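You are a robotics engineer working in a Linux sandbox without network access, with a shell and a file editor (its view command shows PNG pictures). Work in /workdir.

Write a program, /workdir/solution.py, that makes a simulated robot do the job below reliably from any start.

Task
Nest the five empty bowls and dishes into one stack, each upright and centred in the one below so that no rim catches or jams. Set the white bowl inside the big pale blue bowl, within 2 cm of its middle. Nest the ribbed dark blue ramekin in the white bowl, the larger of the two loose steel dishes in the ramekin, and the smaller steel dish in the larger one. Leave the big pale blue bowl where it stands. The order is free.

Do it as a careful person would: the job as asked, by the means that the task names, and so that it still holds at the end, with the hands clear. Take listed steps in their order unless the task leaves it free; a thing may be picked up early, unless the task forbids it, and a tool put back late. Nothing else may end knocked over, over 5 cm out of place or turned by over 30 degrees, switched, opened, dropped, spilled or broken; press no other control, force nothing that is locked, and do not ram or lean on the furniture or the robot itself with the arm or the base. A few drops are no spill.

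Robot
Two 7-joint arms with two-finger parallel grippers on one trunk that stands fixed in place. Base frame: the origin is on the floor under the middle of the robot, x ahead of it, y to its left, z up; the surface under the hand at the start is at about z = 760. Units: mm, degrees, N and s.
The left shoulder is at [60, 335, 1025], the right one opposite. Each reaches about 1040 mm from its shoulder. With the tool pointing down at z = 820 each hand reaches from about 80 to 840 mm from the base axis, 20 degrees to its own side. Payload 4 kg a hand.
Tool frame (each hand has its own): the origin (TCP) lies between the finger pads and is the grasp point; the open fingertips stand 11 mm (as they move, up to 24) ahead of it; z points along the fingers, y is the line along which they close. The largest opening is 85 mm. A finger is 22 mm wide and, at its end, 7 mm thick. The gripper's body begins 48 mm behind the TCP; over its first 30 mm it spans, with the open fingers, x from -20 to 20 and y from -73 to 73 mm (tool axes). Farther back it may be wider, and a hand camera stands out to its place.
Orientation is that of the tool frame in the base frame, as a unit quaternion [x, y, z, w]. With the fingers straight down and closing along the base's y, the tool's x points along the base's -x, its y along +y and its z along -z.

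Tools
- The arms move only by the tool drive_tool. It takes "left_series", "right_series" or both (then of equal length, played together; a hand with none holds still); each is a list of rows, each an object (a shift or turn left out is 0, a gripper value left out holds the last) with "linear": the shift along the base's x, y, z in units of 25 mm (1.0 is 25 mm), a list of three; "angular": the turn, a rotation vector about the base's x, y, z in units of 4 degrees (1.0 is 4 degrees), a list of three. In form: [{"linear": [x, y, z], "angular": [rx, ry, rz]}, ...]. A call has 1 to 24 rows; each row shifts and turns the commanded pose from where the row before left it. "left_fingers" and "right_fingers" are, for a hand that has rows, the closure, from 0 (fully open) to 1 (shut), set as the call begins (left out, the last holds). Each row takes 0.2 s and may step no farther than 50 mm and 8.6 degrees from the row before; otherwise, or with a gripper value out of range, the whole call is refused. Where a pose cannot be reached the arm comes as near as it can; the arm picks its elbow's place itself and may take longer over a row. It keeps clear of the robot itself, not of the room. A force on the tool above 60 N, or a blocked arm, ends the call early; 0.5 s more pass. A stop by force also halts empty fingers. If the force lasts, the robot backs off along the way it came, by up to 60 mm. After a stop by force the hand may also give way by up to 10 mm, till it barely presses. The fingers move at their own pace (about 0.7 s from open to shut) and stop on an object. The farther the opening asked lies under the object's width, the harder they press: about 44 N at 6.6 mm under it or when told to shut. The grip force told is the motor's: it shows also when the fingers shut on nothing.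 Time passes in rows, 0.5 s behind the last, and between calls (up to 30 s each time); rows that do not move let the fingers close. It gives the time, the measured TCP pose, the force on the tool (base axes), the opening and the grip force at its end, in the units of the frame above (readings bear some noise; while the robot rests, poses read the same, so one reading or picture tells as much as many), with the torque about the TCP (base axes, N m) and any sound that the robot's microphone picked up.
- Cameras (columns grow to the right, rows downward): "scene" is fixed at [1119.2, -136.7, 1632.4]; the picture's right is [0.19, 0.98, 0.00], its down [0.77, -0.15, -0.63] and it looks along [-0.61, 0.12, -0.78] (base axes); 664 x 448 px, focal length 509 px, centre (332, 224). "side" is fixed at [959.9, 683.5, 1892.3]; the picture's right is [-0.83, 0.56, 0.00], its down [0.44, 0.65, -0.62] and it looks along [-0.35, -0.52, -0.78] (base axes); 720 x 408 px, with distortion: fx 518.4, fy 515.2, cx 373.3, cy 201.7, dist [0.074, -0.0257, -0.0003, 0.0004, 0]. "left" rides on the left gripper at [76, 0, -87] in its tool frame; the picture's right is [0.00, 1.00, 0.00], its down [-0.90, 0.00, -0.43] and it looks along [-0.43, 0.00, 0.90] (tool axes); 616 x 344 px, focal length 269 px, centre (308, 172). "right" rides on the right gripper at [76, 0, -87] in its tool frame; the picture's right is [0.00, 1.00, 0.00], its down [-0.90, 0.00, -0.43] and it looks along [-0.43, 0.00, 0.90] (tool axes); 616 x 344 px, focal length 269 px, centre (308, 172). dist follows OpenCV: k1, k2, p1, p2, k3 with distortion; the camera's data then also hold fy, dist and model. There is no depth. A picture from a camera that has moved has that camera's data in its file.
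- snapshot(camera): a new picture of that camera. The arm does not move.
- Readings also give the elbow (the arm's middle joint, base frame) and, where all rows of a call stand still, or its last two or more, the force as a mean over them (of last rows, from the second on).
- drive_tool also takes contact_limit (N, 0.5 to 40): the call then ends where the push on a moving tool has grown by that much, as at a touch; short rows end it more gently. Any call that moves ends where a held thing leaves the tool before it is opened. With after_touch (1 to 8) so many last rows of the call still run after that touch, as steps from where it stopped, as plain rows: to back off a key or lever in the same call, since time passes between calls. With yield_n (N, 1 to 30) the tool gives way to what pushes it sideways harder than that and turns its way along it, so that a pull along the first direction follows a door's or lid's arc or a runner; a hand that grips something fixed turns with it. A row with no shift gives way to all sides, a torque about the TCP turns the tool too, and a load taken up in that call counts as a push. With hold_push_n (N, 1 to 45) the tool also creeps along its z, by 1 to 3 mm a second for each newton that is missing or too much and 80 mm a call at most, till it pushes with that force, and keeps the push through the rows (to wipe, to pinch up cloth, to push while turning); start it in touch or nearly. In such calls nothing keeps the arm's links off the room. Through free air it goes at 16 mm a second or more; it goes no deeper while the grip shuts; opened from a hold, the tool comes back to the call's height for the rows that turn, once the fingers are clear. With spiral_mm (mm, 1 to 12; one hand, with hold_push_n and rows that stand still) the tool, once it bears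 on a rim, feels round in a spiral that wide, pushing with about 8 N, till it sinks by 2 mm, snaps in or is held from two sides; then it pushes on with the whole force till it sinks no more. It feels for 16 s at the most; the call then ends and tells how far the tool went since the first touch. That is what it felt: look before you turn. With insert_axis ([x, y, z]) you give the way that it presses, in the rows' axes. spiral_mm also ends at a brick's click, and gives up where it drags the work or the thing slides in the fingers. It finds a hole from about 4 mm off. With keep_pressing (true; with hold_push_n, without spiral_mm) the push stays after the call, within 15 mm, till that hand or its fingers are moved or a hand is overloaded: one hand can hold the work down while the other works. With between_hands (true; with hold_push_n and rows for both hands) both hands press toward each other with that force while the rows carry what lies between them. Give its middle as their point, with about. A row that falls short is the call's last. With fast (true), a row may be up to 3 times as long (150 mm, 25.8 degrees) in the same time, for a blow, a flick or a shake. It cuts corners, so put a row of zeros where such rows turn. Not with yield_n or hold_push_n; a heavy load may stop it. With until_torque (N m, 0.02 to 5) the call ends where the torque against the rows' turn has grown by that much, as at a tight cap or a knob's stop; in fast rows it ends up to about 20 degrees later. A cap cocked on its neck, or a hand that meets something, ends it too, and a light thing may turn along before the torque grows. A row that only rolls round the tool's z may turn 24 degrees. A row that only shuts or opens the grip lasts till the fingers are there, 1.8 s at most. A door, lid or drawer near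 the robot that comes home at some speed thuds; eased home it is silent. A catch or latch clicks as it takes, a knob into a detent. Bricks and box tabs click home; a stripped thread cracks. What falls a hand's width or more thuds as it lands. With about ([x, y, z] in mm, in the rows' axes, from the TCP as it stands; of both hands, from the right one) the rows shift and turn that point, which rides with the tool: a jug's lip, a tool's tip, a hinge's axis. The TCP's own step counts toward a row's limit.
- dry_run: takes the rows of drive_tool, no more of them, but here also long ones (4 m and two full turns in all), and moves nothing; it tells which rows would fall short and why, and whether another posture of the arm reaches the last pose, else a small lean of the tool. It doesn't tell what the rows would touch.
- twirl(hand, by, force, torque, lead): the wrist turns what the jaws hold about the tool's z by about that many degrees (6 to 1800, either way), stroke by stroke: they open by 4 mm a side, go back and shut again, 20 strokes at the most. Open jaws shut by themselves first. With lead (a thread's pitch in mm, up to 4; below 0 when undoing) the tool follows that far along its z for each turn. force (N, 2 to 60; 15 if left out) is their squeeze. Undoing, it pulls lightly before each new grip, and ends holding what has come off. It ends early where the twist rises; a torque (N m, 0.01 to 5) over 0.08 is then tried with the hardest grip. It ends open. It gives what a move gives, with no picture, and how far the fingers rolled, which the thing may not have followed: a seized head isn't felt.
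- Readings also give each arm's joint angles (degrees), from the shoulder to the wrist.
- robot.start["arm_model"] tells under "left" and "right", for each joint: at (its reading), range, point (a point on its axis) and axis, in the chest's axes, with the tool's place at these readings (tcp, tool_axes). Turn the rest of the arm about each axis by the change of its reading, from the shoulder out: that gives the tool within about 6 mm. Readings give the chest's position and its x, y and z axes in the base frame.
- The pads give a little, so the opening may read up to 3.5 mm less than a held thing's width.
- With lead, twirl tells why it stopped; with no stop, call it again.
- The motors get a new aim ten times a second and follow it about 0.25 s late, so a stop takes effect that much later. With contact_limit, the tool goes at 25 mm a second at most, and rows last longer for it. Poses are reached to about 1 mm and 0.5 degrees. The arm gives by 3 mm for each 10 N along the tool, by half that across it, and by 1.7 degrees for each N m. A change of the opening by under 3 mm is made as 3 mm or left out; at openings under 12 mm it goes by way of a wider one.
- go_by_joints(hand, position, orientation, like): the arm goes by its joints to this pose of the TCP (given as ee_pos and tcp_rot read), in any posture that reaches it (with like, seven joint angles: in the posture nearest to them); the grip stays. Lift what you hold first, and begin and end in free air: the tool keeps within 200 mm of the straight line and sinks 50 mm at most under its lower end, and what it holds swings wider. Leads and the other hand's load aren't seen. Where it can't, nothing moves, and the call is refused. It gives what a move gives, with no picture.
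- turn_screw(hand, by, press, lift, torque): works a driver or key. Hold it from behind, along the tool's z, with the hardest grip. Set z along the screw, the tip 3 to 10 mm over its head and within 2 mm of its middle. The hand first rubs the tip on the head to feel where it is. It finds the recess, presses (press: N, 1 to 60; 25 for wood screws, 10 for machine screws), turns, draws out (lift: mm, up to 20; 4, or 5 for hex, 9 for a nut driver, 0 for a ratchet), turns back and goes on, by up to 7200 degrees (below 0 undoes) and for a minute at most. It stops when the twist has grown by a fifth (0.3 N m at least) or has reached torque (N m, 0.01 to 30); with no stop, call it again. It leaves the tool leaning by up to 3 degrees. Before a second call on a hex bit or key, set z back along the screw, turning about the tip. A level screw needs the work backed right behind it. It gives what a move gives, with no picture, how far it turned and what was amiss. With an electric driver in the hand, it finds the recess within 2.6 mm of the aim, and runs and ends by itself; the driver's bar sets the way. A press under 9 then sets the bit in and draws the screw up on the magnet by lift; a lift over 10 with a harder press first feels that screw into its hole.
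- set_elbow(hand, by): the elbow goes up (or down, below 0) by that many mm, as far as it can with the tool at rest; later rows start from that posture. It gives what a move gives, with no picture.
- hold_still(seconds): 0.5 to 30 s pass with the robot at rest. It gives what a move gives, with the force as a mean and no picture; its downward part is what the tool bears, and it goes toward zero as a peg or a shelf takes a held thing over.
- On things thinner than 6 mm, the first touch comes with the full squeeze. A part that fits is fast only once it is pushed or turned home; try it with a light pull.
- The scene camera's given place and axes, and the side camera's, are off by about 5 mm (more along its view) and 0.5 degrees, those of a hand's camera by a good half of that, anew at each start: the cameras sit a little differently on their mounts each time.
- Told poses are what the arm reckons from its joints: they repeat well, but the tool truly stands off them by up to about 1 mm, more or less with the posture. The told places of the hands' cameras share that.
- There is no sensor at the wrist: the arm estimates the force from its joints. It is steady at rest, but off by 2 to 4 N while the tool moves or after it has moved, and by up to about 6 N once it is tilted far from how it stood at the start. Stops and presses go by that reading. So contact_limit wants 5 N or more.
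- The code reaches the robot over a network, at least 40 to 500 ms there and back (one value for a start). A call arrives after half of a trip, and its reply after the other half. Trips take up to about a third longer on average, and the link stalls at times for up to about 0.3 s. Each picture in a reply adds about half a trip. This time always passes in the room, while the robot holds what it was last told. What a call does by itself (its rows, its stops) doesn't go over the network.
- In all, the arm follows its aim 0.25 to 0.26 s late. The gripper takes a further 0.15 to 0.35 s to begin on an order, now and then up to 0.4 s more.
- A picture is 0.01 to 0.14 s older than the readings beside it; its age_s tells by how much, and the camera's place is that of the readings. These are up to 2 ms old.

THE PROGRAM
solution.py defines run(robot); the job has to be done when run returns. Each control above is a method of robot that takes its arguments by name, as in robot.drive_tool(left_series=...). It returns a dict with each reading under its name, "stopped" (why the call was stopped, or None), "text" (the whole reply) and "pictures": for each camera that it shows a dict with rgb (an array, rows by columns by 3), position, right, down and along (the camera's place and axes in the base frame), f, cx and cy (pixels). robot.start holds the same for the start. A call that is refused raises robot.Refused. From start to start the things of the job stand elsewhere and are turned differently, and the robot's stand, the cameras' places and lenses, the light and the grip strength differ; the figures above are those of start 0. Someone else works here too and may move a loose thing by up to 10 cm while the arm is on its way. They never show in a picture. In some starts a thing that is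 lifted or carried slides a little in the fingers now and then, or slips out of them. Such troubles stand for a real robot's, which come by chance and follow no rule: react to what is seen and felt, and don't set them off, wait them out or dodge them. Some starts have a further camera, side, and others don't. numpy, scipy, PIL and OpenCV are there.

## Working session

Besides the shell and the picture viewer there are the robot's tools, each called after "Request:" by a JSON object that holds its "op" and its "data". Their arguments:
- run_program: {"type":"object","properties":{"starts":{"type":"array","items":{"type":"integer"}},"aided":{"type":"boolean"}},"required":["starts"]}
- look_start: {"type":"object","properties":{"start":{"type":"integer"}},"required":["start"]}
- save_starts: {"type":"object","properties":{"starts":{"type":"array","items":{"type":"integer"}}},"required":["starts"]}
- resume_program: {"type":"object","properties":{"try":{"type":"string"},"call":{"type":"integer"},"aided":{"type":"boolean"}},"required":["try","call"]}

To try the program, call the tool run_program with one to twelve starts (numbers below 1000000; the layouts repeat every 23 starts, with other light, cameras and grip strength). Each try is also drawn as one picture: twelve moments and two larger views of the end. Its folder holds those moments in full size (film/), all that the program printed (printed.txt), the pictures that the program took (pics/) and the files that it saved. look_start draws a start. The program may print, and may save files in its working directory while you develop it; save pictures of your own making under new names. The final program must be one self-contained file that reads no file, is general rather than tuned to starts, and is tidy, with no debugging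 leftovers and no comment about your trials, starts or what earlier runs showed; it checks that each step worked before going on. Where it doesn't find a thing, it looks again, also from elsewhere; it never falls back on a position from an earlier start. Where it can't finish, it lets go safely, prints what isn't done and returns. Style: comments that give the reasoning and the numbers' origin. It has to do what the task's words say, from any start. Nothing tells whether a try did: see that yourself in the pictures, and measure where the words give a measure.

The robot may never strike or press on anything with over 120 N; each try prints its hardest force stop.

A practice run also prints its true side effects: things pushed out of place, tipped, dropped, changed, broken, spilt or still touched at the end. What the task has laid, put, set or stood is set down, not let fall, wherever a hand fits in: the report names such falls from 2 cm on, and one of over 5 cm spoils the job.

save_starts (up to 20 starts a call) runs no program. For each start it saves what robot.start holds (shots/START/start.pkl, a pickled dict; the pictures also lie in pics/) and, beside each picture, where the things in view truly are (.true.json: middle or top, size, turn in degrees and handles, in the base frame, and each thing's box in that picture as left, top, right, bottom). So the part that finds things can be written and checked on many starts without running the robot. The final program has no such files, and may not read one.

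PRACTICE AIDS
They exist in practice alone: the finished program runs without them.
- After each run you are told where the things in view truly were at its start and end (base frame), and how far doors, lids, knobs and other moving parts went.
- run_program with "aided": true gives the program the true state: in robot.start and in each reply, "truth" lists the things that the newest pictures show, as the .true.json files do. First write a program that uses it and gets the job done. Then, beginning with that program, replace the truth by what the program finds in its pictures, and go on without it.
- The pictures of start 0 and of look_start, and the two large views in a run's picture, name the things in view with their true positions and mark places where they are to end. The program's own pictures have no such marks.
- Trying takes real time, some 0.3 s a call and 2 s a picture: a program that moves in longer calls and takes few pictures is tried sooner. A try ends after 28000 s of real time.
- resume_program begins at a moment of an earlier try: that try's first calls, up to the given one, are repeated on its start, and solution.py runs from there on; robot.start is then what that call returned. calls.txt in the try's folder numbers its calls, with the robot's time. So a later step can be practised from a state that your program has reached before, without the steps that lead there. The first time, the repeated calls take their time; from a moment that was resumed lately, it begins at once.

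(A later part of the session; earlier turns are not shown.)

```bash
cd /workdir && sed -n 420,900p main.py
```

```text
    def _drive(self, rows, width=None, **options):
        if width is not None:
            options[f"{self.side}_fingers"] = float(1 - width / 85)
        for first in range(0, len(rows), 24):
            self._call(self.robot.drive_tool, **{f"{self.side}_series": rows[first:first + 24]}, **options)

    def go(self, *goals, speed=200.0, width=None, **options):
        """Move through these poses, easing in and out. Raises if stopped or short."""
        last = self.pose
        corners = [np.r_[last.position, self.roll, self.roll_and_lean(last)[1]]]
        corners += [np.r_[goal.position, np.hstack(self.roll_and_lean(goal))] for goal in goals]
        keys = np.vstack([corners[0]] + [np.linspace(a, b, 13)[1:] for a, b in zip(corners, corners[1:])])
        poses = [self.posed(key[:3], key[3], key[4:]) for key in keys]
        # How many rows each stretch of the way takes: a row lasts 0.2 s and may turn 8.6 degrees.
        lengths = np.array([difference(a, b) for a, b in zip(poses, poses[1:])]) / [0.2 * speed, 7.5]
        marks = np.r_[0, np.cumsum(lengths.max(axis=1) + 1e-4)]
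        paces = np.r_[0.4, np.ones(max(int(np.ceil(marks[-1] - 0.8)), 0)), 0.4]
        rows = []
        for mark in np.cumsum(paces) / paces.sum() * marks[-1]:
            key = np.array([np.interp(mark, marks, column) for column in keys.T])
            pose = self.posed(key[:3], key[3], key[4:])
            twist = (pose.rotation * last.rotation.inv()).as_rotvec(degrees=True)
            rows.append({"linear": ((pose.position - last.position) / 25).tolist(), "angular": (twist / 4).tolist()})
            last = pose
        self._drive(rows + [STILL], width, **options)
        miss, askew = difference(self.pose, last)
        self.stuck = miss > 8 or askew > 5
        if self.stuck:
            raise Setback(f"the {self.side} arm stopped {miss:.0f} mm and {askew:.0f} degrees short of its aim")

    def settle(self, goal):
        """Work off the millimetre by which a move misses."""
        for _ in range(3):
            if np.linalg.norm(self.pose.position - goal.position) > 0.5:
                self.go(goal)

    def step_down(self, by):
        """One short step; gives the upward force at rest after it."""
        self._drive([{"linear": [0, 0, -by / 25]}, STILL, STILL])
        return self.read("contact_force")[2]

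    def set_fingers(self, width):
        self._drive([STILL] * 4, width)
        if abs(self.read("width") - width) > 3 and self.read("grip_force") < 10:  # they began late
            self._drive([STILL] * 4)

    def grips_something(self):
        """The motor's force also shows when the fingers are shut on nothing."""
        return self.read("grip_force") > 8 and self.read("width") > 2

    def rise(self, height):
        """Go up to this height, drawing the hand in if the arm is too short for it."""
        goal = self.pose.raised(max(height - self.pose.position[2], 0.0))
        inward = unit((self.shoulder - goal.position) * [1, 1, 0])
        self.go(Pose(goal.position + 1.2 * max(self.stretch(goal) - self.REACH - 4, 0) * inward, goal.rotation))

    def untwist(self):
        """A hand that leans far can take the wrist through straight and out the other way,
        where its stops lie elsewhere; so too the shoulder. Then, or when stuck, go back to
        the plain posture."""
        _, shoulder, _, _, swivel, wrist, _ = self.read("joint angles")
        if self.stuck or shoulder < 0 or wrist < 0 or abs(swivel) > 110:
            with suppress(Setback):
                self.rise(self.rest[2])  # a move by joints may sink 50 mm
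            goal = self.posed(self.rest, 180)
            self._call(self.robot.go_by_joints, hand=self.side, position=goal.position.tolist(),
                       orientation=goal.rotation.as_quat().tolist(), like=self.PLAIN)
            self.stuck = False

    def park(self):
        self.untwist()
        if np.linalg.norm(self.pose.position - self.rest) > 20:
            self.go(self.posed(self.rest, np.clip(self.roll, 70, 290)))

    def view(self):
        view = View(self.robot.snapshot(camera=self.side)["pictures"][self.side],
                    np.zeros(3) if self.mount is None else self.mount)
        view.hide_fingers(self.pose, self.read("width"))
        return view

    def look(self, point, count, distance=195.0):
        """Pictures of a point from several sides. The camera stands 16 degrees off the
        vertical, which shows a bowl whole and above the fingers. Where that is out of
        reach, the hand leans about the point toward the shoulder."""
        offset = distance * np.array([np.sin(np.radians(16)), 0, -np.cos(np.radians(16))]) - self.CAMERA
        level = unit(np.cross(point - self.shoulder, UP))

        def viewpoint(roll):
            for lean in range(0, 61, 3):
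                rotation = self.posed(point, roll, np.radians(lean) * level).rotation
                pose = Pose(point + rotation.apply(offset), rotation)
                if self.stretch(pose) <= self.REACH - 10:
                    break
            return pose

        rolls = {1: [np.clip(self.roll, 110, 250)], 2: [115, 245], 3: [70, 180, 290]}[count]
        views = []
        for roll in rolls if self.roll < 180 else rolls[::-1]:
            self.go(viewpoint(roll))
            views.append(self.view())
        return views


# ------------------------------------------------------------------ the grips

@dataclass
class Grip:
    """How a vessel is held: the tool's pose in the frame of its rim, and the openings."""
    kind: str
    offset: np.ndarray
    rotation: Rotation
    ready: float  # opening on the way in
    holding: float
    loose: float  # opening to let go
    cost: float = 0.0

    def tool(self, rim):
        return Pose(rim.centre + rim.frame @ self.offset, Rotation.from_matrix(rim.frame) * self.rotation)

    def rim(self, tool, vessel):
        frame = (tool.rotation * self.rotation.inv()).as_matrix()
        return Rim(tool.position - frame @ self.offset, vessel.radius, frame)

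    def as_seen(self, tool, rim):
        return replace(self, offset=rim.frame.T @ (tool.position - rim.centre),
                       rotation=Rotation.from_matrix(rim.frame.T) * tool.rotation)


# How far a held rim may stray in each kind of grip, and how far it is likely to. Flat pads
# let it slide along them and turn about the closing line; spread tips keep it centred.
PLAY = {"pinch": ((8, 2, 9, 3, 12), (4, 1.5, 5, 1.5, 5)),
        "across": ((6, 2, 5, 3, 12), (3, 0.5, 3, 1.5, 5)),
        "within": ((3, 2, 3, 4, 8), (0.5, 0.5, 1.5, 2, 3))}


def grips(vessel, into_stack):
    """The ways to hold a vessel. The fingers close along the rim's y; a pitch about
    that line leaves the pads flat on the wall and lengthens the reach."""
    if vessel.wall:
        radius, flare, depth = vessel.wall
        for side in (1, -1):
            for pitch in (0, 10, 20, 30):
                # Leaning with the wall's flare keeps the vessel level.
                rotation = DOWN * turn("x", side * flare) * turn("y", pitch)
                offset = np.array([0, side * radius, 0]) + rotation.apply([0, 0, depth - tip_ahead(5)])
                # The wall is 4 to 7 mm thick; opened past 12 mm, the outer finger meets the big bowl.
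                yield Grip("pinch", offset, rotation, 26, 0, 12, cost=pitch)
        return
    # Only the last 6.5 mm of a finger are bare pad, and the link behind it would push
    # the dish off, so the tips go in 5 mm. Opened 6 mm further, their springs hold it.
    # The links stand 15 mm outside the pads: at an opening of 14 they can't wedge in a dish.
    yield Grip("within", (tip_ahead(vessel.spread) - 5.0) * UP, DOWN, vessel.spread - 14, vessel.spread + 6, 14)
    if not into_stack:
        # Across the outside, to fetch a far dish; the tips stay 5 mm over the table.
        width = 2 * vessel.radius
        for pitch in range(10, 61, 10):
            rotation = DOWN * turn("y", pitch)
            lowest = tip_ahead(width) * np.cos(np.radians(pitch)) + 11 * np.sin(np.radians(pitch))
            offset = rotation.apply([0, 0, (vessel.height - 5 - lowest) / np.cos(np.radians(pitch))])
            yield Grip("across", offset, rotation, min(width + 18, 85), width - 5, width + 12, cost=40 + 2 * pitch)


def clearance(tool, width, rims):
    """The least gap between the hand, as balls, and the walls below these rims."""
    y, tip = width / 2, tip_ahead(width)
    half = np.array([(0, y + 3, tip - 5, 7), (0, y + 7, tip - 14, 8), (0, y + 8, tip - 28, 9),
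                     (0, y + 28, tip - 52, 12), (0, 60, -70, 18), (76, 25, -87, 25),
                     (0, 15, -75, 35), (0, 0, -125, 48), (0, 0, -180, 50), (0, 0, -240, 55)])
    balls = np.vstack([half, half * [1, -1, 1, 1]])
    places = tool.place_of(balls[:, :3])
    return min([(np.hypot(apart(places, rim.centre) - rim.radius, np.maximum(places[:, 2] - rim.centre[2], 0))
                 - balls[:, 3]).min() for rim in rims], default=np.inf)


def best_spin(arm, grip, rim, lift, obstacles=(), roll=180.0):
    """The vessels are round, so the hand may come from any side. Gives the cost of the
    best side (inf if none is in reach, also at this lift) and the rim spun to it."""
    best = (np.inf, rim)
    for spin in range(0, 360, 15):
        spun = rim.spun(spin)
        tool = grip.tool(spun)
        stretch = max(arm.stretch(tool), arm.stretch(tool.raised(lift)))
        if stretch > arm.REACH:
            continue
        rolled = arm.roll_and_lean(tool)[0]
        if not 50 <= rolled <= 310:  # the elbow's swing moves the joint's stop by some 20 degrees
            continue
        gap = clearance(tool, grip.ready, obstacles)
        cost = (0.3 * max(stretch - 660, 0) + 0.03 * abs(rolled - roll) + 3 * max(15 - gap, 0) + 200 * (gap < 0)
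                + 20 * tool.rotation.apply([0, 0, -1])[0])  # other people's things stand at the back
        best = min(best, (cost, spun), key=lambda option: option[0])
    return best


# -------------------------------------------------------------------- the job

CARRY = 36.0  # a carried foot clears dishes and flat clutter (21 mm) by 15 mm, and has no far fall
OVER = 13.0  # gap kept over the rims of taller vessels


class Job:
    def __init__(self, robot):
        self.robot = robot
        readings = dict(robot.start)
        self.arms = [Arm(robot, side, readings) for side in ("left", "right")]
        self.rims = {}  # where each vessel was last seen
        self.nested = [BIG]  # the stack so far, as checked
        self.table = []  # places where vessels have stood, so surely table
        self.misses = Counter()  # lifts that came up empty
        self.load = None  # (arm, vessel, grip, where it was picked up) while something is held

    # ---- finding things

    def fixed_views(self):
        return [View(self.robot.snapshot(camera=name)["pictures"][name])
                for name in self.robot.start["pictures"] if name not in ("left", "right")]

    def ranked_places(self, vessel, views, taken):
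        return [place for place in likely_places(vessel, views)
                if all(apart(place, rim.centre) > rim.radius + 0.5 * vessel.radius for rim in taken)
                and any(apart(place, arm.shoulder) < Arm.FARTHEST for arm in self.arms)]

    def survey(self):
        """Rough places of all five; the ramekin's blue and the big bowl's size are the
        surest signs, so these two choose first."""
        views = {name: View(picture) for name, picture in self.robot.start["pictures"].items()}
        for arm in self.arms:
            views[arm.side].hide_fingers(arm.pose, arm.read("width"))
        for vessel in (BIG, RAMEKIN, WHITE, SMALL, LARGE):
            places = self.ranked_places(vessel, views.values(), self.rims.values())
            self.rims[vessel] = standing(vessel, places[0] if places else (600, 0))

    def use(self, arm):
        for other in self.arms:
            if other is not arm:
                other.park()
        arm.untwist()
        return arm

    def nearest_arm(self, place):
        return self.use(min(self.arms, key=lambda arm: apart(arm.shoulder, place)))

    def spot_on_table(self, arm, vessel, place, count):
        """Look for the vessel round a place; it may have been moved by 10 cm. Gives the
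        rim and centred close pictures of it, or None."""
        rim = standing(vessel, place)
        doubt = 12 if arm.mount is None else 0  # how far the camera may be off along its view
        rim = find(rim, arm.look(rim.centre, 1, distance=290), vessel.alone, (135, 135, doubt, 0, 0))
        if rim.support < HINT or apart(rim.centre, arm.shoulder) > Arm.FARTHEST:
            return None
        rim = standing(vessel, rim.centre)
        views = arm.look(rim.centre, count)
        if arm.mount is None:
            arm.mount = camera_offset(rim, views, vessel.alone)
            if arm.mount is None:
                return None
            for view in views:
                view.mount = arm.mount
        rim = find(rim, views, vessel.alone, (12, 12, 0, 0, 0))
        return (rim, views) if rim.support > FOUND else None

    def search(self, vessel):
        """It isn't where it was: look over the table, first with the fixed cameras,
        then also with the hands' from above, and try the likely places."""
        for arm in self.arms:
            arm.park()
        views, tried = self.fixed_views(), []
        for sweep in (False, True):
            if sweep:
                for y in (420, 140, -140, -420):
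                    views += self.nearest_arm((0, y)).look(np.array([640.0, y, TABLE]), 2, distance=400)
            taken = [self.rims[BIG]] if vessel is not BIG else []
            for place in self.ranked_places(vessel, views, taken)[:3]:
                if all(apart(place, earlier) > 40 for earlier in tried):
                    tried.append(place)
                    found = self.spot_on_table(self.nearest_arm(place), vessel, place, 3)
                    if found:
                        self.rims[vessel] = found[0]
                        return
        raise Setback(f"the {vessel.name} wasn't found standing upright")

    def note(self, vessel, rim):
        """Keep a vessel's new place; the stack goes with the big bowl."""
        if vessel is BIG:
            for inner in self.nested[1:]:
                shift = rim.centre - self.rims[BIG].centre
                self.rims[inner] = replace(self.rims[inner], centre=self.rims[inner].centre + shift)
        self.rims[vessel] = rim
        if abs(rim.centre[2] - TABLE - vessel.height) < 2:
            self.table.append(rim.centre[:2])

    def locate(self, arm, vessel, count=2):
        """Measure a vessel that stands on the table; gives the close pictures."""
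        count = 3 if arm.mount is None else count
        found = self.spot_on_table(self.use(arm), vessel, self.rims[vessel].centre, count)
        if not found:
            self.search(vessel)
            raise Setback(f"the {vessel.name} wasn't where it had been")
        self.note(vessel, found[0])
        return found[1]

    def in_stack(self, vessel, views):
        """Measure a vessel on top of the stack, first near its seat, then askew; gives whether
        it is there. The stack is full of rings, so a wider search needs more support."""
        seat = self.seat(vessel)
        for guess, scope, least in ((seat, (12, 12, 4, 8, 8), FOUND + 0.03),
                                    (seat.moved([0, 0, 12, 0, 0]), (45, 45, 24, 35, 35), FOUND + 0.1)):
            rim = find(guess, views, vessel.nested, scope)
            if rim.support > least:
                self.rims[vessel] = rim
                return True
        return False

    def inspect(self, arm):
        """Measure the stack with this arm's camera; gives the pictures."""
        views = self.locate(arm, BIG, 3)
        top = self.nested[-1]
        if top is not BIG and not self.in_stack(top, views):
            raise Setback(f"the {top.name} isn't seen in the stack any more")
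        return views

    def fault(self, vessel):
        """What is wrong with the way a vessel sits in the one below, or None."""
        rim, seat = self.rims[vessel], self.seat(vessel)
        off, high = apart(rim.centre, seat.centre), rim.centre[2] - seat.centre[2]
        if off > vessel.off_centre or rim.tilt > 6 or abs(high) > 4:
            return f"the {vessel.name} sits {off:.0f} mm off centre, {high:.0f} mm high, {rim.tilt:.0f} degrees askew"
        return None

    # ---- planning

    def others(self, vessel):
        return [rim for other, rim in self.rims.items() if other is not vessel]

    def obstacles(self, vessel, place):
        """Rims that the hand has to keep off there; those that the place lies in are
        the same from all sides, and the grips are made to fit them."""
        return [rim for rim in self.others(vessel) if apart(rim.centre, place.centre) > 15]

    def lift_for(self, vessel, rim):
        """How far a vessel has to rise from this place to travel."""
        near = [other.centre[2] + OVER for other in self.others(vessel)
                if apart(other.centre, rim.centre) < other.radius + vessel.radius + 25]
        return max(near + [TABLE + CARRY]) + vessel.height - rim.centre[2]

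    def plan(self, arm, vessel, source, goal, into_stack):
        """The cheapest grip for this move, as (cost, grip, source rim spun for it)."""
        options = [(np.inf, None, source)]
        for grip in grips(vessel, into_stack):
            taking, spun = best_spin(arm, grip, source, self.lift_for(vessel, source), self.obstacles(vessel, source))
            if taking < np.inf:
                setting, _ = best_spin(arm, grip, goal, self.lift_for(vessel, goal), self.obstacles(vessel, goal))
                options.append((grip.cost + taking + setting, grip, spun))
        return min(options, key=lambda option: option[0])

    def seat(self, vessel):
        return nested_in(vessel, self.rims[STACK[STACK.index(vessel) - 1]])

    def direct(self, vessel, source):
        """The cost of taking a vessel from there into the stack, and the arm for it."""
        return min(((self.plan(arm, vessel, source, self.seat(vessel), True)[0], arm) for arm in self.arms),
                   key=lambda option: option[0])

    def halfway_spot(self, arm, vessel):
        """A bare spot that this arm can bring the vessel to, and from which it can go
        into the stack. The table is convex, so it runs between places where vessels stood."""
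        seat = self.seat(vessel)
        corners = np.array(self.table + [rim.centre[:2] for rim in self.rims.values()], np.float32)
        hull = cv2.convexHull(corners)
        spots = np.array([(x, y) for x in np.arange(400, 900, 15.0) for y in np.arange(-500, 500, 15.0)
                          if cv2.pointPolygonTest(hull, (x, y), True) > -10])
        gaps = np.min([apart(spots, rim.centre) - rim.radius - vessel.radius for rim in self.rims.values()], axis=0)
        spots, gaps = spots[gaps > 28], gaps[gaps > 28]
        finishers = [other for other in self.arms if self.plan(other, vessel, seat, seat, True)[0] < np.inf]
        if len(spots) and finishers:
            for other in self.arms:
                other.park()  # out of the fixed cameras' way
            # Beyond 670 mm from its shoulder, an upright hand is near the end of its reach.
            strain = {other: np.maximum(apart(spots, other.shoulder) - 670, 0) for other in self.arms}
            costs = (400 * clutter(self.fixed_views(), spots, vessel.radius + 20) + np.maximum(55 - gaps, 0)
                     + 0.05 * apart(spots, self.rims[vessel].centre)
                     + strain[arm] + 3 * np.min([strain[other] for other in finishers], axis=0))
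            for spot in spots[np.argsort(costs)[:40]]:
                rim = standing(vessel, spot)
                if max(self.direct(vessel, rim)[0], self.plan(arm, vessel, self.rims[vessel], rim, False)[0]) < 200:
                    return rim
        raise Setback(f"no arm can take the {vessel.name} to the stack")

    # ---- handling

    def pick_up(self, arm, vessel, grip, source):
        on_table = source.centre[2] < TABLE + vessel.height + 2
        entry = 32.0 if grip.kind == "pinch" else 24.0  # leaves the tips some 15 mm over the rim
        outside = grip.tool(source).drawn_back(entry)
        high = outside.raised(45)
        arm.go(*([high] if arm.stretch(high) < arm.REACH + 6 else []), outside, speed=120, width=grip.ready)
        # A last look, since it may have been moved while the hand came.
        seen = find(source, [arm.view()], vessel.alone if on_table else vessel.nested, (5, 5, 0, 0, 0))
        if seen.support < FAINT or apart(seen.centre, source.centre) > 4:
            raise Setback(f"the {vessel.name} has been moved")
        # Spread tips hold in a band of only 2.5 mm, so after a miss another depth is tried.
        tool = grip.tool(source).raised((0, 1.5, -1.0)[self.misses[vessel] % 3])
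        arm.go(tool, speed=20, contact_limit=8)
        arm.settle(tool)
        self.load = (arm, vessel, grip, source)
        arm.set_fingers(grip.holding)
        self.misses[vessel] += 1
        arm.go(tool.raised(self.lift_for(vessel, source)), speed=40)
        self.check_hold()
        self.misses[vessel] -= 1
        slid = self.load[2].offset[2] - grip.offset[2]
        if grip.kind == "pinch" and slid > 8:
            raise Setback(f"the {vessel.name} has slid {slid:.0f} mm in the fingers")

    def may_hold(self):
        """Spread fingers don't feel their load; shut ones do."""
        arm, _, grip, _ = self.load
        return grip.kind == "within" or arm.grips_something()

    def check_hold(self):
        """See that the vessel is still held and how it lies in the hand now."""
        arm, vessel, grip, source = self.load
        view = arm.view()
        expected = grip.rim(arm.pose, vessel)
        rim = find(expected, [view], vessel.held, *PLAY[grip.kind])
        if rim.support < FOUND + 0.1 and arm.grips_something():  # it may hang by its very edge
            hanging = find(expected.moved([0, 0, -10, 0, 0]), [view], vessel.held, (10, 6, 14, 22, 25))
            rim = hanging if hanging.support > max(rim.support + 0.1, FOUND) else rim
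        if rim.support < FAINT or not self.may_hold():
            raise Setback(f"the {vessel.name} isn't seen in the fingers")
        self.load = (arm, vessel, grip.as_seen(arm.pose, rim), source)
        view.hide(np.vstack([rim.points(24, grow=3), rim.points(24, np.array([[0, 0, -vessel.height, 0, 0]]), -5)]))
        return view

    def way_to(self, goal):
        """The load's way till it hangs level over the goal: low, rising only near taller
        vessels. Gives its rims along the way and the goal's, spun as the hand will set it."""
        arm, vessel, grip, _ = self.load
        cost, goal = best_spin(arm, grip, goal, self.lift_for(vessel, goal), self.obstacles(vessel, goal), arm.roll)
        if cost == np.inf:
            raise Setback(f"the place for the {vessel.name} is out of reach")
        start = grip.rim(arm.pose, vessel)
        spins = [np.degrees(np.arctan2(rim.frame[1, 0], rim.frame[0, 0])) for rim in (start, goal)]
        rolled = arm.roll_and_lean(grip.tool(goal))[0] - arm.roll
        spin = rolled + (spins[1] - spins[0] - rolled + 180) % 360 - 180  # the way the wrist can go
        shares = np.linspace(0, 1, int(apart(start.centre, goal.centre) / 10 + abs(spin) / 30) + 2)
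        way = [Rim(start.centre + share * (goal.centre - start.centre), vessel.radius).spun(spins[0] + share * spin)
               for share in shares]
        for rim in way:
            rim.centre[2] += self.lift_for(vessel, rim)
            while clearance(grip.tool(rim), grip.holding, self.others(vessel)) < 8:
                rim.centre[2] += 4
        centres = np.array([rim.centre for rim in way])
        for rim in way:  # ramps of two up for one along, in place of steps
            rim.centre[2] = max(centres[:, 2] - 2 * apart(centres, rim.centre))
        return way, goal

    def carry_over(self, goal):
        """Carry the load to above the goal; gives the goal, spun. A load that has slid
        would catch on a rim, so the hold is checked again before the first climb."""
        arm = self.load[0]
        way, spun = self.way_to(goal)
        level = next((i for i, rim in enumerate(way) if rim.centre[2] > way[0].centre[2] + 1), 0)
        if level > 3:
            arm.go(*map(self.load[2].tool, way[:level]), speed=90)
            self.check_hold()
            way, spun = self.way_to(goal)
        arm.go(*map(self.load[2].tool, way), speed=90)
        return spun

    def set_down(self, goal):
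        """Lower the load till it is borne, let go and draw the hand back."""
        arm, vessel, grip, _ = self.load
        tool = grip.tool(goal)
        above = Pose(np.r_[tool.position[:2], arm.pose.position[2]], tool.rotation)
        arm.go(above)
        arm.go(tool.raised(3.5), speed=15, contact_limit=8)
        arm.settle(tool.raised(3.5))
        # At rest the force is steady to 0.5 N, and the arm takes 3 N for a millimetre.
        free = arm.step_down(1.0)
        for _ in range(9):
```

```bash
cd /workdir; echo ------; cat dev.py; echo ------; cat inj.py; echo -----; cat sm.py
```

```text
------


# ======================= DEV WRAPPER =======================
import pickle, traceback, sys, time as _time
_LOG=open('log.txt','w'); _P=[]; _S={'truth':{}, 't':0, 'n':0}
_NAMES=dict(zip([v.radius for v in STACK],['wash bowl','rice bowl','ramekin','weighing dish','small weighing dish']))
_H={'wash bowl':56,'rice bowl':46,'ramekin':46,'weighing dish':21,'small weighing dish':17}
def log(*a):
    _LOG.write('%5.1f #%d '%(_S['t'],_S['n'])+' '.join(str(x) for x in a)+'\n'); _LOG.flush()
def print(*a): log('>>>',*a)
def _truth(o):
    for t in o.get('truth') or []:
        if t['name'] in _H and 'centre' in t:
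            old=_S['truth'].get(t['name'])
            _S['truth'][t['name']]=t
            if old and np.linalg.norm(np.array(old['centre'])-t['centre'])>3.5: log('   truth',t['name'],'->',t['centre'],'tilt',t['tilt'])
class _Rb:
    def __init__(s,r): s.r=r; s.start=r.start; s.Refused=r.Refused; s.st=dict(r.start); _truth(r.start)
    def drive_tool(s,**k):
        o=s.r.drive_tool(**k); _S['n']+=1; _S['t']=o['t']; s.st.update(o)
        if o['stopped']: log('STOP',o['stopped'])
        h='left' if 'left_series' in k else 'right'
        if np.linalg.norm(o[h+'_contact_force'])>7: log('force',h,o[h+'_contact_force'],o[h+'_ee_pos'])
        return o
    def go_by_joints(s,**k):
        log('BYJOINTS from',s.st[k['hand']+'_joint angles']); o=s.r.go_by_joints(**k); _S['n']+=1; _S['t']=o['t']; s.st.update(o); log('BYJOINTS',o['stopped'],o[k['hand']+'_joint angles'],o[k['hand']+'_ee_pos']); return o
    def snapshot(s,camera):
        o=s.r.snapshot(camera=camera); _S['n']+=1; _truth(o)
        p=dict(o['pictures'][camera]); p['cam']=camera; p['truth']=o.get('truth'); p['st']={k:v for k,v in s.st.items() if k not in('pictures','truth','text','arm_model')}
        f=sys._getframe(1); names=[]
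        while f and len(names)<5: names.append(f.f_code.co_name); f=f.f_back
        p['tag']='%d %s'%(len(_P),[n for n in names if n not in('view','look','<listcomp>')][0]); p['n']=_S['n']; p['file']='pics/%03d_%s.png'%(_S['n'],camera); p.pop('rgb')
        _P.append(p); return o
_find=find
def find(rim,views,look,scope,slack=None):
    t=_time.time(); r=_find(rim,views,look,scope,slack); n=_NAMES[rim.radius]; T=_S['truth'].get(n)
    e=''
    if T: e='err %s ttilt %s'%((r.centre-r.axis*_H[n]/2-T['centre']).round(1),T['tilt'])
    log('  find',sys._getframe(1).f_code.co_name,n,'pic',len(_P)-1,'x%d'%len(views),'scope',scope[0],'sup %.2f'%r.support,'c',r.centre.round(1),'tilt %.1f'%r.tilt,e)
    _P and _P[-1].setdefault('finds',[]).append(dict(n=n,nv=len(views),centre=r.centre,frame=r.frame,radius=r.radius,sup=r.support,mount=views[0].mount,c0=rim.centre,f0=rim.frame,look=look.__name__,scope=scope,slack=slack,who=sys._getframe(1).f_code.co_name))
    return r
def _wrap(cls,name,show):
    f=getattr(cls,name)
    def g(s,*a,**k):
        r=f(s,*a,**k); log(name,show(s,r,*a,**k)); return r
    setattr(cls,name,g)
_wrap(Arm,'step_down',lambda s,r,*a:'z %.1f F %s w %s'%(s.pose.position[2],s.read('contact_force'),s.read('width')))
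_wrap(Arm,'settle',lambda s,r,g:(s.pose.position-g.position).round(1))
_wrap(Arm,'set_fingers',lambda s,r,w:'%s -> %s g %s F %s z %.1f roll %d stretch %d'%(w,s.read('width'),s.read('grip_force'),s.read('contact_force'),s.pose.position[2],s.roll,s.stretch(s.pose)))
_wrap(Job,'check_hold',lambda s,r:'%s %s %s'%(s.load[2].kind,s.load[2].offset.round(1),(DOWN.inv()*s.load[2].rotation).as_rotvec(degrees=True).round(1)))
_wrap(Job,'spot_on_table',lambda s,r,arm,*a:'%s mount %s'%(arm.side,None if arm.mount is None else arm.mount.round(1)))
_run=run
def run(robot):
    try: _run(_Rb(robot))
    except Exception: log(traceback.format_exc()); raise
    finally:
        pickle.dump(_P,open('meta.pkl','wb'))
        log('END',{n:(t['centre'],t['tilt']) for n,t in _S['truth'].items()})
------

# ======================= FAULT INJECTION (practice only) =======================
_J={}
_PLANS={
 (573,-69):[('drop',WHITE,75),('drop',RAMEKIN,0)],
 (623,-52):[('belief',WHITE),('belief',RAMEKIN),('belief',LARGE),('belief',SMALL)],
 (563,-134):[('survey',SMALL),('survey',WHITE),('noside',)],
 (595,117):[('drop',LARGE,170),('drop',SMALL,12),('drop',WHITE,20)],
 (605,-115):[('drop',RAMEKIN,25),('drop',LARGE,12),('drop',WHITE,160)],
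}
_init=Job.__init__
def _i(s,robot):
    c=_S['truth']['wash bowl']['centre']; _J['plan']=list(_PLANS.get((int(c[0]),int(c[1])),[])); _J['job']=s
    if ('noside',) in _J['plan']: robot.start['pictures'].pop('side',None)
    _init(s,robot)
Job.__init__=_i
_survey=Job.survey
def _sv(s):
    _survey(s)
    for k,p in enumerate(_J['plan']):
        if p[0]=='survey': s.rims[p[1]]=standing(p[1],(830,-50) if k==0 else (760,-420)); log('>>> Set INJECT survey',p[1].name)
Job.survey=_sv
_pick=Job.pick_up
def _pk(s,arm,vessel,*a):
    _pick(s,arm,vessel,*a)
    if ('belief',vessel) in _J['plan']:
        _J['plan'].remove(('belief',vessel)); d=unit((s.rims[vessel].centre-s.rims[BIG].centre)*[1,1,0]); d=turn('z',[0,30,-60,70,-20][STACK.index(vessel)]).apply(d)
        for v in s.nested: s.rims[v]=replace(s.rims[v],centre=s.rims[v].centre+70*d)
        log('>>> Set INJECT belief',(70*d).round())
Job.pick_up=_pk
_go=Arm.go
def _g(s,*goals,**k):
    j=_J['job']
    if j.load and k.get('speed')==90:
        _,v,grip,_=j.load
        for p in _J['plan']:
            if p[0]=='drop' and p[1] is v:
                near=[i for i,g in enumerate(goals) if apart(grip.rim(g,v).centre,j.rims[BIG].centre)<=p[2]+3]
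                if near:
                    _J['plan'].remove(p); _go(s,*goals[:near[0]+1],**k); log('>>> Set INJECT drop',v.name,p[2])
                    s.set_fingers(14); s.set_fingers(grip.holding)
                    if grip.kind!='within': raise Setback('the held thing left the tool')
                    goals=goals[near[0]:]; break
    _go(s,*goals,**k)
Arm.go=_g
-----
import sys,glob,re,numpy as np
for d in sorted(glob.glob('runs/%s_start*'%sys.argv[1])):
    L=open(d+'/log.txt').read().splitlines(); print('==',d,L[-1].split()[0])
    for l in [l for l in L if re.search('>>> (Set|Sto|Not)|force |Error|BYJ',l) and 'STOP' not in l][:10]: print('  ',l[:170])
    T=eval(L[-1].split('END ')[1]); n=['wash bowl','rice bowl','ramekin','weighing dish','small weighing dish']
    if len(T)==5: print('   off',[int(round(np.hypot(*(np.array(T[a][0])-T[b][0])[:2]))) for a,b in zip(n,n[1:])],'z',[int(T[a][0][2]) for a in n],'tilt',[T[a][1] for a in n],'big',T[n[0]][0][:2])
```

```bash
cd /workdir && sed -n 840,1030p main.py
```

```text
        """See that the vessel is still held and how it lies in the hand now."""
        arm, vessel, grip, source = self.load
        view = arm.view()
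        expected = grip.rim(arm.pose, vessel)
        rim = find(expected, [view], vessel.held, *PLAY[grip.kind])
        if rim.support < FOUND + 0.1 and arm.grips_something():  # it may hang by its very edge
            hanging = find(expected.moved([0, 0, -10, 0, 0]), [view], vessel.held, (10, 6, 14, 22, 25))
            rim = hanging if hanging.support > max(rim.support + 0.1, FOUND) else rim
        if rim.support < FAINT or not self.may_hold():
            raise Setback(f"the {vessel.name} isn't seen in the fingers")
        self.load = (arm, vessel, grip.as_seen(arm.pose, rim), source)
        view.hide(np.vstack([rim.points(24, grow=3), rim.points(24, np.array([[0, 0, -vessel.height, 0, 0]]), -5)]))
        return view

    def way_to(self, goal):
        """The load's way till it hangs level over the goal: low, rising only near taller
        vessels. Gives its rims along the way and the goal's, spun as the hand will set it."""
        arm, vessel, grip, _ = self.load
        cost, goal = best_spin(arm, grip, goal, self.lift_for(vessel, goal), self.obstacles(vessel, goal), arm.roll)
        if cost == np.inf:
            raise Setback(f"the place for the {vessel.name} is out of reach")
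        start = grip.rim(arm.pose, vessel)
        spins = [np.degrees(np.arctan2(rim.frame[1, 0], rim.frame[0, 0])) for rim in (start, goal)]
        rolled = arm.roll_and_lean(grip.tool(goal))[0] - arm.roll
        spin = rolled + (spins[1] - spins[0] - rolled + 180) % 360 - 180  # the way the wrist can go
        shares = np.linspace(0, 1, int(apart(start.centre, goal.centre) / 10 + abs(spin) / 30) + 2)
        way = [Rim(start.centre + share * (goal.centre - start.centre), vessel.radius).spun(spins[0] + share * spin)
               for share in shares]
        for rim in way:
            rim.centre[2] += self.lift_for(vessel, rim)
            while clearance(grip.tool(rim), grip.holding, self.others(vessel)) < 8:
                rim.centre[2] += 4
        centres = np.array([rim.centre for rim in way])
        for rim in way:  # ramps of two up for one along, in place of steps
            rim.centre[2] = max(centres[:, 2] - 2 * apart(centres, rim.centre))
        return way, goal

    def carry_over(self, goal):
        """Carry the load to above the goal; gives the goal, spun. A load that has slid
        would catch on a rim, so the hold is checked again before the first climb."""
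        arm = self.load[0]
        way, spun = self.way_to(goal)
        level = next((i for i, rim in enumerate(way) if rim.centre[2] > way[0].centre[2] + 1), 0)
        if level > 3:
            arm.go(*map(self.load[2].tool, way[:level]), speed=90)
            self.check_hold()
            way, spun = self.way_to(goal)
        arm.go(*map(self.load[2].tool, way), speed=90)
        return spun

    def set_down(self, goal):
        """Lower the load till it is borne, let go and draw the hand back."""
        arm, vessel, grip, _ = self.load
        tool = grip.tool(goal)
        above = Pose(np.r_[tool.position[:2], arm.pose.position[2]], tool.rotation)
        arm.go(above)
        arm.go(tool.raised(3.5), speed=15, contact_limit=8)
        arm.settle(tool.raised(3.5))
        # At rest the force is steady to 0.5 N, and the arm takes 3 N for a millimetre.
        free = arm.step_down(1.0)
        for _ in range(9):
            force = arm.step_down(1.0)
            if force > free + 2.0:
                break
            free = min(free, force)
        if grip.kind == "within":
            arm.step_down(-3.5)  # closing tips reach 3 mm further, and would drag the dish aside
        self.let_go()
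        self.rims[vessel] = goal

    def let_go(self):
        arm, _, grip, _ = self.load
        arm.set_fingers(grip.loose)
        self.load = None
        arm.go(arm.pose.drawn_back(30), speed=40)
        arm.rise(arm.pose.position[2] + 35)

    def follow_stack(self, view):
        """With the load overhead, see by the big bowl's rim that the stack hasn't been moved."""
        rim = find(self.rims[BIG], [view], BIG.alone, (5, 5, 0, 0, 0))
        if rim.support < FOUND or apart(rim.centre, self.rims[BIG].centre) > 3:
            rim = find(self.rims[BIG], [view], BIG.alone, (120, 120, 0, 0, 0))
            if rim.support < FOUND:
                raise Setback("the big bowl isn't seen under the hand")
            self.note(BIG, rim)
            return True
        return False

    def move(self, arm, vessel, goal=None):
        """Take a vessel to a spot on the table, or else into the stack."""
        self.use(arm)
        _, grip, source = self.plan(arm, vessel, self.rims[vessel], goal or self.seat(vessel), goal is None)
        if grip is None:
            raise Setback(f"the {vessel.name} is out of the {arm.side} arm's reach")
        self.pick_up(arm, vessel, grip, source)
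        for _ in range(3):
            spun = self.carry_over(goal or self.seat(vessel))
            view = self.check_hold()
            if goal or not self.follow_stack(view):
                return self.set_down(spun)
        raise Setback("the stack keeps being moved")

    def put_back(self):
        """Bring what is still held back to where it came from."""
        arm, vessel, grip, source = self.load
        source = replace(source, frame=np.eye(3))
        hanging = grip.rim(arm.pose, vessel)
        self.rims[vessel] = standing(vessel, hanging.centre)  # where to look, should it be gone
        with suppress(Setback):
            arm.rise(arm.pose.position[2] + self.lift_for(vessel, hanging))
            self.check_hold()
            self.set_down(self.carry_over(source))
        if self.load and self.may_hold():
            # Not seen, but perhaps held: open 15 mm over its old place, or at a touch before that.
            with suppress(Setback):
                way, spun = self.way_to(source)
                arm.go(*map(self.load[2].tool, way), speed=60)
                arm.go(self.load[2].tool(spun).raised(15), speed=10, contact_limit=6)
        if self.load:
            self.let_go()

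    def recover(self):
        """After a setback: empty the hand and bring both up."""
        with suppress(Setback):
            if self.load:
                self.put_back()
        for arm in self.arms:
            with suppress(Setback):
                if arm.pose.position[2] < 890:
                    arm.rise(900)

    def nest(self, vessel):
        """One go at getting a vessel into the stack. Gives True once it is seen to sit well."""
        if apart(self.rims[vessel].centre, self.rims[BIG].centre) > BIG.radius + vessel.radius:
            cost, arm = self.direct(vessel, self.rims[vessel])
            if cost == np.inf:
                arm = self.nearest_arm(self.rims[vessel].centre)
                if arm.mount is None:
                    self.inspect(arm)
                self.locate(arm, vessel)
                if self.direct(vessel, self.rims[vessel])[0] == np.inf:
                    self.move(arm, vessel, self.halfway_spot(arm, vessel))
                return False
            self.inspect(arm)
            self.locate(arm, vessel)
        else:
            # It came down in or by the stack: unless it sits well, take it up and set it anew.
            arm = self.nearest_arm(self.rims[BIG].centre)
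            if not self.in_stack(vessel, self.locate(arm, BIG, 3)):
                self.locate(arm, vessel)
            elif not self.fault(vessel):
                return True
        self.move(arm, vessel)
        if not self.in_stack(vessel, self.locate(arm, BIG, 3)):
            raise Setback(f"the {vessel.name} isn't seen in the stack")
        if self.fault(vessel):
            raise Setback(self.fault(vessel))
        return True

    def work(self):
        self.survey()
        for vessel in STACK[1:]:
            for _ in range(8):
                try:
                    if self.nest(vessel):
                        self.nested.append(vessel)
                        print(f"The {vessel.name} sits in the {self.nested[-2].name}.")
                        break
                except Setback as setback:
                    print(f"Setback with the {vessel.name}: {setback}.")
                    self.recover()
            else:
                return


def run(robot):
    job = Job(robot)
    job.work()
    for arm in job.arms:
        with suppress(Setback):
            arm.park()
    left = [vessel.name for vessel in STACK if vessel not in job.nested]
    print("Not nested: " + ", ".join(left) + "." if left else "All five are nested.")
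```

```bash
cd /workdir && ls runs | tail -20; cat runs/014_start0/log.txt | cut -c1-200 | head -80; ls runs/014_start0 runs/014_start0/film
```

```text
011_start26
011_start7
012_start13
012_start14
012_start16
012_start21
012_start24
012_start6
012_start7
012_start9
013_start21
013_start30
013_start37
013_start38
013_start44
014_start0
014_start1
014_start10
014_start6
014_start9
 10.4 #3   find spot_on_table wash bowl pic 0 x1 scope 135 sup 0.96 c [572.3 -63.4 819.2] tilt 0.0 err [-0.7  5.6  3.2] ttilt 0
 21.8 #9   find camera_offset wash bowl pic 3 x1 scope 15 sup 0.93 c [569.7 -65.4 817.9] tilt 0.0 err [-3.3  3.6  1.9] ttilt 0
 21.8 #9   find camera_offset wash bowl pic 3 x1 scope 15 sup 0.77 c [577.6 -66.6 818.6] tilt 0.0 err [4.6 2.4 2.6] ttilt 0
 21.8 #9   find camera_offset wash bowl pic 3 x1 scope 15 sup 0.84 c [573.8 -74.2 818.8] tilt 0.0 err [ 0.8 -5.2  2.8] ttilt 0
 21.8 #9   find spot_on_table wash bowl pic 3 x3 scope 12 sup 0.83 c [573.2 -68.9 816. ] tilt 0.0 err [ 0.2  0.1 -0. ] ttilt 0
 21.8 #9 spot_on_table right mount [-0.2  3.6  4.4]
 24.7 #11   find spot_on_table rice bowl pic 4 x1 scope 135 sup 0.79 c [545.3 153.5 806. ] tilt 0.0 err [0.3 0.5 0. ] ttilt 0
 31.6 #15   find spot_on_table rice bowl pic 6 x2 scope 12 sup 0.86 c [545.4 153.2 806. ] tilt 0.0 err [0.4 0.2 0. ] ttilt 0
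 31.6 #15 spot_on_table right mount [-0.2  3.6  4.4]
 34.5 #17   find pick_up rice bowl pic 7 x1 scope 5 sup 0.86 c [545.4 153.3 806. ] tilt 0.0 err [ 0.4  0.3 -0. ] ttilt 0
 41.2 #21 settle [-0.3  0.4 -0. ]
 43.2 #22 set_fingers 0 -> 6.1 g 42.8 F [1.8, -0.2, 3.2] z 814.6 roll 205 stretch 635
 45.3 #24    truth rice bowl -> [544.0, 154.0, 817.0] tilt 0
 45.3 #24   find check_hold rice bowl pic 8 x1 scope 8 sup 0.87 c [544.9 154.4 840. ] tilt 0.9 err [ 0.7  0.1 -0. ] ttilt 0
 45.3 #24 check_hold pinch [  0.2 -52.4   9. ] [-17.1   0.8   0.1]
 47.4 #26    truth rice bowl -> [552.0, 96.0, 820.0] tilt 1
 47.4 #26   find check_hold rice bowl pic 9 x1 scope 8 sup 0.86 c [552.9  95.3 842.1] tilt 0.2 err [ 0.9 -0.7 -0.9] ttilt 1
 47.4 #26 check_hold pinch [  0.2 -52.4   9.5] [-17.1   0.9   0.1]
 50.0 #27 >>> Set INJECT drop white bowl 75
 51.7 #28 set_fingers 14 -> 14.1 g 0.0 F [-0.6, 1.4, -1.0] z 884.0 roll 216 stretch 546
 53.5 #29 set_fingers 0 -> 0.0 g 34.9 F [-0.5, 1.4, -1.0] z 884.0 roll 216 stretch 546
 53.5 #29 >>> Setback with the white bowl: the held thing left the tool.
 54.7 #31    truth rice bowl -> [543.0, 45.0, 789.0] tilt 18
 54.7 #31   find check_hold rice bowl pic 10 x1 scope 8 sup 0.14 c [561.6   2.2 878.3] tilt 12.8 err [ 19.4 -37.8  66.9] ttilt 18
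 56.8 #32 set_fingers 12 -> 12.0 g 0.2 F [-0.8, 0.7, -0.2] z 885.1 roll 216 stretch 546
 61.9 #36   find spot_on_table wash bowl pic 11 x1 scope 135 sup 0.80 c [573.8 -69.8 816. ] tilt 0.0 err [-0.2  0.2  0. ] ttilt 0
 74.1 #42   find spot_on_table wash bowl pic 14 x3 scope 12 sup 0.79 c [574.  -70.1 816. ] tilt 0.0 err [ 0.  -0.1 -0. ] ttilt 0
 74.1 #42 spot_on_table right mount [-0.2  3.6  4.4]
 74.1 #42   find in_stack rice bowl pic 14 x3 scope 12 sup 0.12 c [572.4 -75.2 803.7] tilt 10.6 err [  32.9 -117.8   -8. ] ttilt 18
 74.1 #42   find in_stack rice bowl pic 14 x3 scope 45 sup 0.24 c [542.8 -64.4 849.6] tilt 33.8 err [  12.2 -112.2   41.5] ttilt 18
 80.0 #44   find spot_on_table rice bowl pic 15 x1 scope 135 sup 0.37 c [540.4  52.5 806. ] tilt 0.0 err [-2.6  7.5 -6. ] ttilt 18
 87.1 #48   find spot_on_table rice bowl pic 17 x2 scope 12 sup 0.29 c [541.8  49.6 806. ] tilt 0.0 err [-1.2  4.6 -6. ] ttilt 18
 87.1 #48 spot_on_table right mount [-0.2  3.6  4.4]
 95.8 #53   find spot_on_table rice bowl pic 20 x1 scope 135 sup 0.26 c [542.8  53.3 797.2] tilt 0.0 err [ -0.2   8.3 -14.8] ttilt 18
107.1 #59   find camera_offset rice bowl pic 23 x1 scope 15 sup 0.33 c [541.4  45.  813.7] tilt 0.0 err [-1.6 -0.   1.7] ttilt 18
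107.1 #59   find camera_offset rice bowl pic 23 x1 scope 15 sup 0.33 c [540.7  57.3 783.4] tilt 0.0 err [ -2.3  12.3 -28.6] ttilt 18
107.1 #59   find camera_offset rice bowl pic 23 x1 scope 15 sup 0.39 c [542.5  50.5 812. ] tilt 0.0 err [-0.5  5.5 -0. ] ttilt 18
107.1 #59 spot_on_table left mount None
113.2 #62   find spot_on_table rice bowl pic 24 x1 scope 135 sup 0.22 c [ 585.3 -396.8  806. ] tilt 0.0 err [  42.3 -441.8   -6. ] ttilt 18
113.2 #62 spot_on_table right mount [-0.2  3.6  4.4]
116.6 #64   find spot_on_table rice bowl pic 25 x1 scope 135 sup 0.22 c [975.3  61.6 806. ] tilt 0.0 err [432.3  16.6  -6. ] ttilt 18
116.6 #64 spot_on_table right mount [-0.2  3.6  4.4]
156.1 #82 >>> Setback with the white bowl: the white bowl wasn't found standing upright.
160.3 #84   find spot_on_table wash bowl pic 34 x1 scope 135 sup 0.86 c [573.9 -69.9 816. ] tilt 0.0 err [-0.1  0.1  0. ] ttilt 0
171.7 #90   find spot_on_table wash bowl pic 37 x3 scope 12 sup 0.79 c [573.9 -70.1 816. ] tilt 0.0 err [-0.1 -0.1 -0. ] ttilt 0
171.7 #90 spot_on_table right mount [-0.2  3.6  4.4]
171.7 #90   find in_stack rice bowl pic 37 x3 scope 12 sup 0.11 c [572.1 -74.9 804.6] tilt 11.3 err [  32.9 -117.6   -7. ] ttilt 18
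171.7 #90   find in_stack rice bowl pic 37 x3 scope 45 sup 0.23 c [543.4 -66.9 848.9] tilt 31.8 err [  12.4 -113.7   40.3] ttilt 18
177.8 #92   find spot_on_table rice bowl pic 38 x1 scope 135 sup 0.38 c [540.5  52.3 806. ] tilt 0.0 err [-2.5  7.3 -6. ] ttilt 18
184.9 #96   find spot_on_table rice bowl pic 40 x2 scope 12 sup 0.24 c [540.9  48.9 806. ] tilt 0.0 err [-2.1  3.9 -6. ] ttilt 18
184.9 #96 spot_on_table right mount [-0.2  3.6  4.4]
193.4 #101   find spot_on_table rice bowl pic 43 x1 scope 135 sup 0.32 c [540.3  51.7 815.4] tilt 0.0 err [-2.7  6.7  3.4] ttilt 18
205.0 #107   find camera_offset rice bowl pic 46 x1 scope 15 sup 0.39 c [542.7  50.  813. ] tilt 0.0 err [-0.3  5.   1. ] ttilt 18
205.0 #107   find camera_offset rice bowl pic 46 x1 scope 15 sup 0.35 c [541.1  58.  782.2] tilt 0.0 err [ -1.9  13.  -29.8] ttilt 18
205.0 #107   find camera_offset rice bowl pic 46 x1 scope 15 sup 0.31 c [541.1  44.2 815. ] tilt 0.0 err [-1.9 -0.8  3. ] ttilt 18
205.0 #107 spot_on_table left mount None
211.2 #110   find spot_on_table rice bowl pic 47 x1 scope 135 sup 0.23 c [ 585.5 -397.1  806. ] tilt 0.0 err [  42.5 -442.1   -6. ] ttilt 18
211.2 #110 spot_on_table right mount [-0.2  3.6  4.4]
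214.7 #112   find spot_on_table rice bowl pic 48 x1 scope 135 sup 0.22 c [975.4  63.7 806. ] tilt 0.0 err [432.4  18.7  -6. ] ttilt 18
214.7 #112 spot_on_table right mount [-0.2  3.6  4.4]
254.3 #130 >>> Setback with the white bowl: the white bowl wasn't found standing upright.
258.5 #132   find spot_on_table wash bowl pic 57 x1 scope 135 sup 0.85 c [573.8 -69.9 816. ] tilt 0.0 err [-0.2  0.1  0. ] ttilt 0
269.9 #138   find spot_on_table wash bowl pic 60 x3 scope 12 sup 0.78 c [573.9 -69.9 816. ] tilt 0.0 err [-0.1  0.1 -0. ] ttilt 0
269.9 #138 spot_on_table right mount [-0.2  3.6  4.4]
269.9 #138   find in_stack rice bowl pic 60 x3 scope 12 sup 0.13 c [572.  -75.5 803.7] tilt 11.6 err [  32.7 -117.8   -7.8] ttilt 18
269.9 #138   find in_stack rice bowl pic 60 x3 scope 45 sup 0.19 c [533.6 -52.5 831.3] tilt 36.6 err [   3.4 -102.4   23.9] ttilt 18
276.0 #140   find spot_on_table rice bowl pic 61 x1 scope 135 sup 0.37 c [540.5  52.2 806. ] tilt 0.0 err [-2.5  7.2 -6. ] ttilt 18
283.1 #144   find spot_on_table rice bowl pic 63 x2 scope 12 sup 0.27 c [541.2  49.1 806. ] tilt 0.0 err [-1.8  4.1 -6. ] ttilt 18
283.1 #144 spot_on_table right mount [-0.2  3.6  4.4]
291.8 #149   find spot_on_table rice bowl pic 66 x1 scope 135 sup 0.26 c [541.4  52.9 796.5] tilt 0.0 err [ -1.6   7.9 -15.5] ttilt 18
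303.4 #155   find camera_offset rice bowl pic 69 x1 scope 15 sup 0.29 c [541.6  45.5 812. ] tilt 0.0 err [-1.4  0.5 -0. ] ttilt 18
303.4 #155   find camera_offset rice bowl pic 69 x1 scope 15 sup 0.34 c [541.1  57.6 782.9] tilt 0.0 err [ -1.9  12.6 -29.1] ttilt 18
303.4 #155   find camera_offset rice bowl pic 69 x1 scope 15 sup 0.39 c [542.6  50.4 812.9] tilt 0.0 err [-0.4  5.4  0.9] ttilt 18
303.4 #155 spot_on_table left mount None
309.5 #158   find spot_on_table rice bowl pic 70 x1 scope 135 sup 0.23 c [ 585.6 -396.7  806. ] tilt 0.0 err [  42.6 -441.7   -6. ] ttilt 18
309.5 #158 spot_on_table right mount [-0.2  3.6  4.4]
313.0 #160   find spot_on_table rice bowl pic 71 x1 scope 135 sup 0.24 c [975.6  63.6 806. ] tilt 0.0 err [432.6  18.6  -6. ] ttilt 18
313.0 #160 spot_on_table right mount [-0.2  3.6  4.4]
352.5 #178 >>> Setback with the white bowl: the white bowl wasn't found standing upright.
356.8 #180   find spot_on_table wash bowl pic 80 x1 scope 135 sup 0.85 c [573.6 -69.9 816. ] tilt 0.0 err [-0.4  0.1  0. ] ttilt 0
runs/014_start0:
calls.txt
film
film.png
log.txt
meta.pkl
pics
printed.txt
solution.py

runs/014_start0/film:
00_0s.png
01_40s.png
02_62s.png
03_107s.png
04_156s.png
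05_189s.png
06_276s.png
07_340s.png
08_455s.png
09_593s.png
10_662s.png
11_748s.png
```

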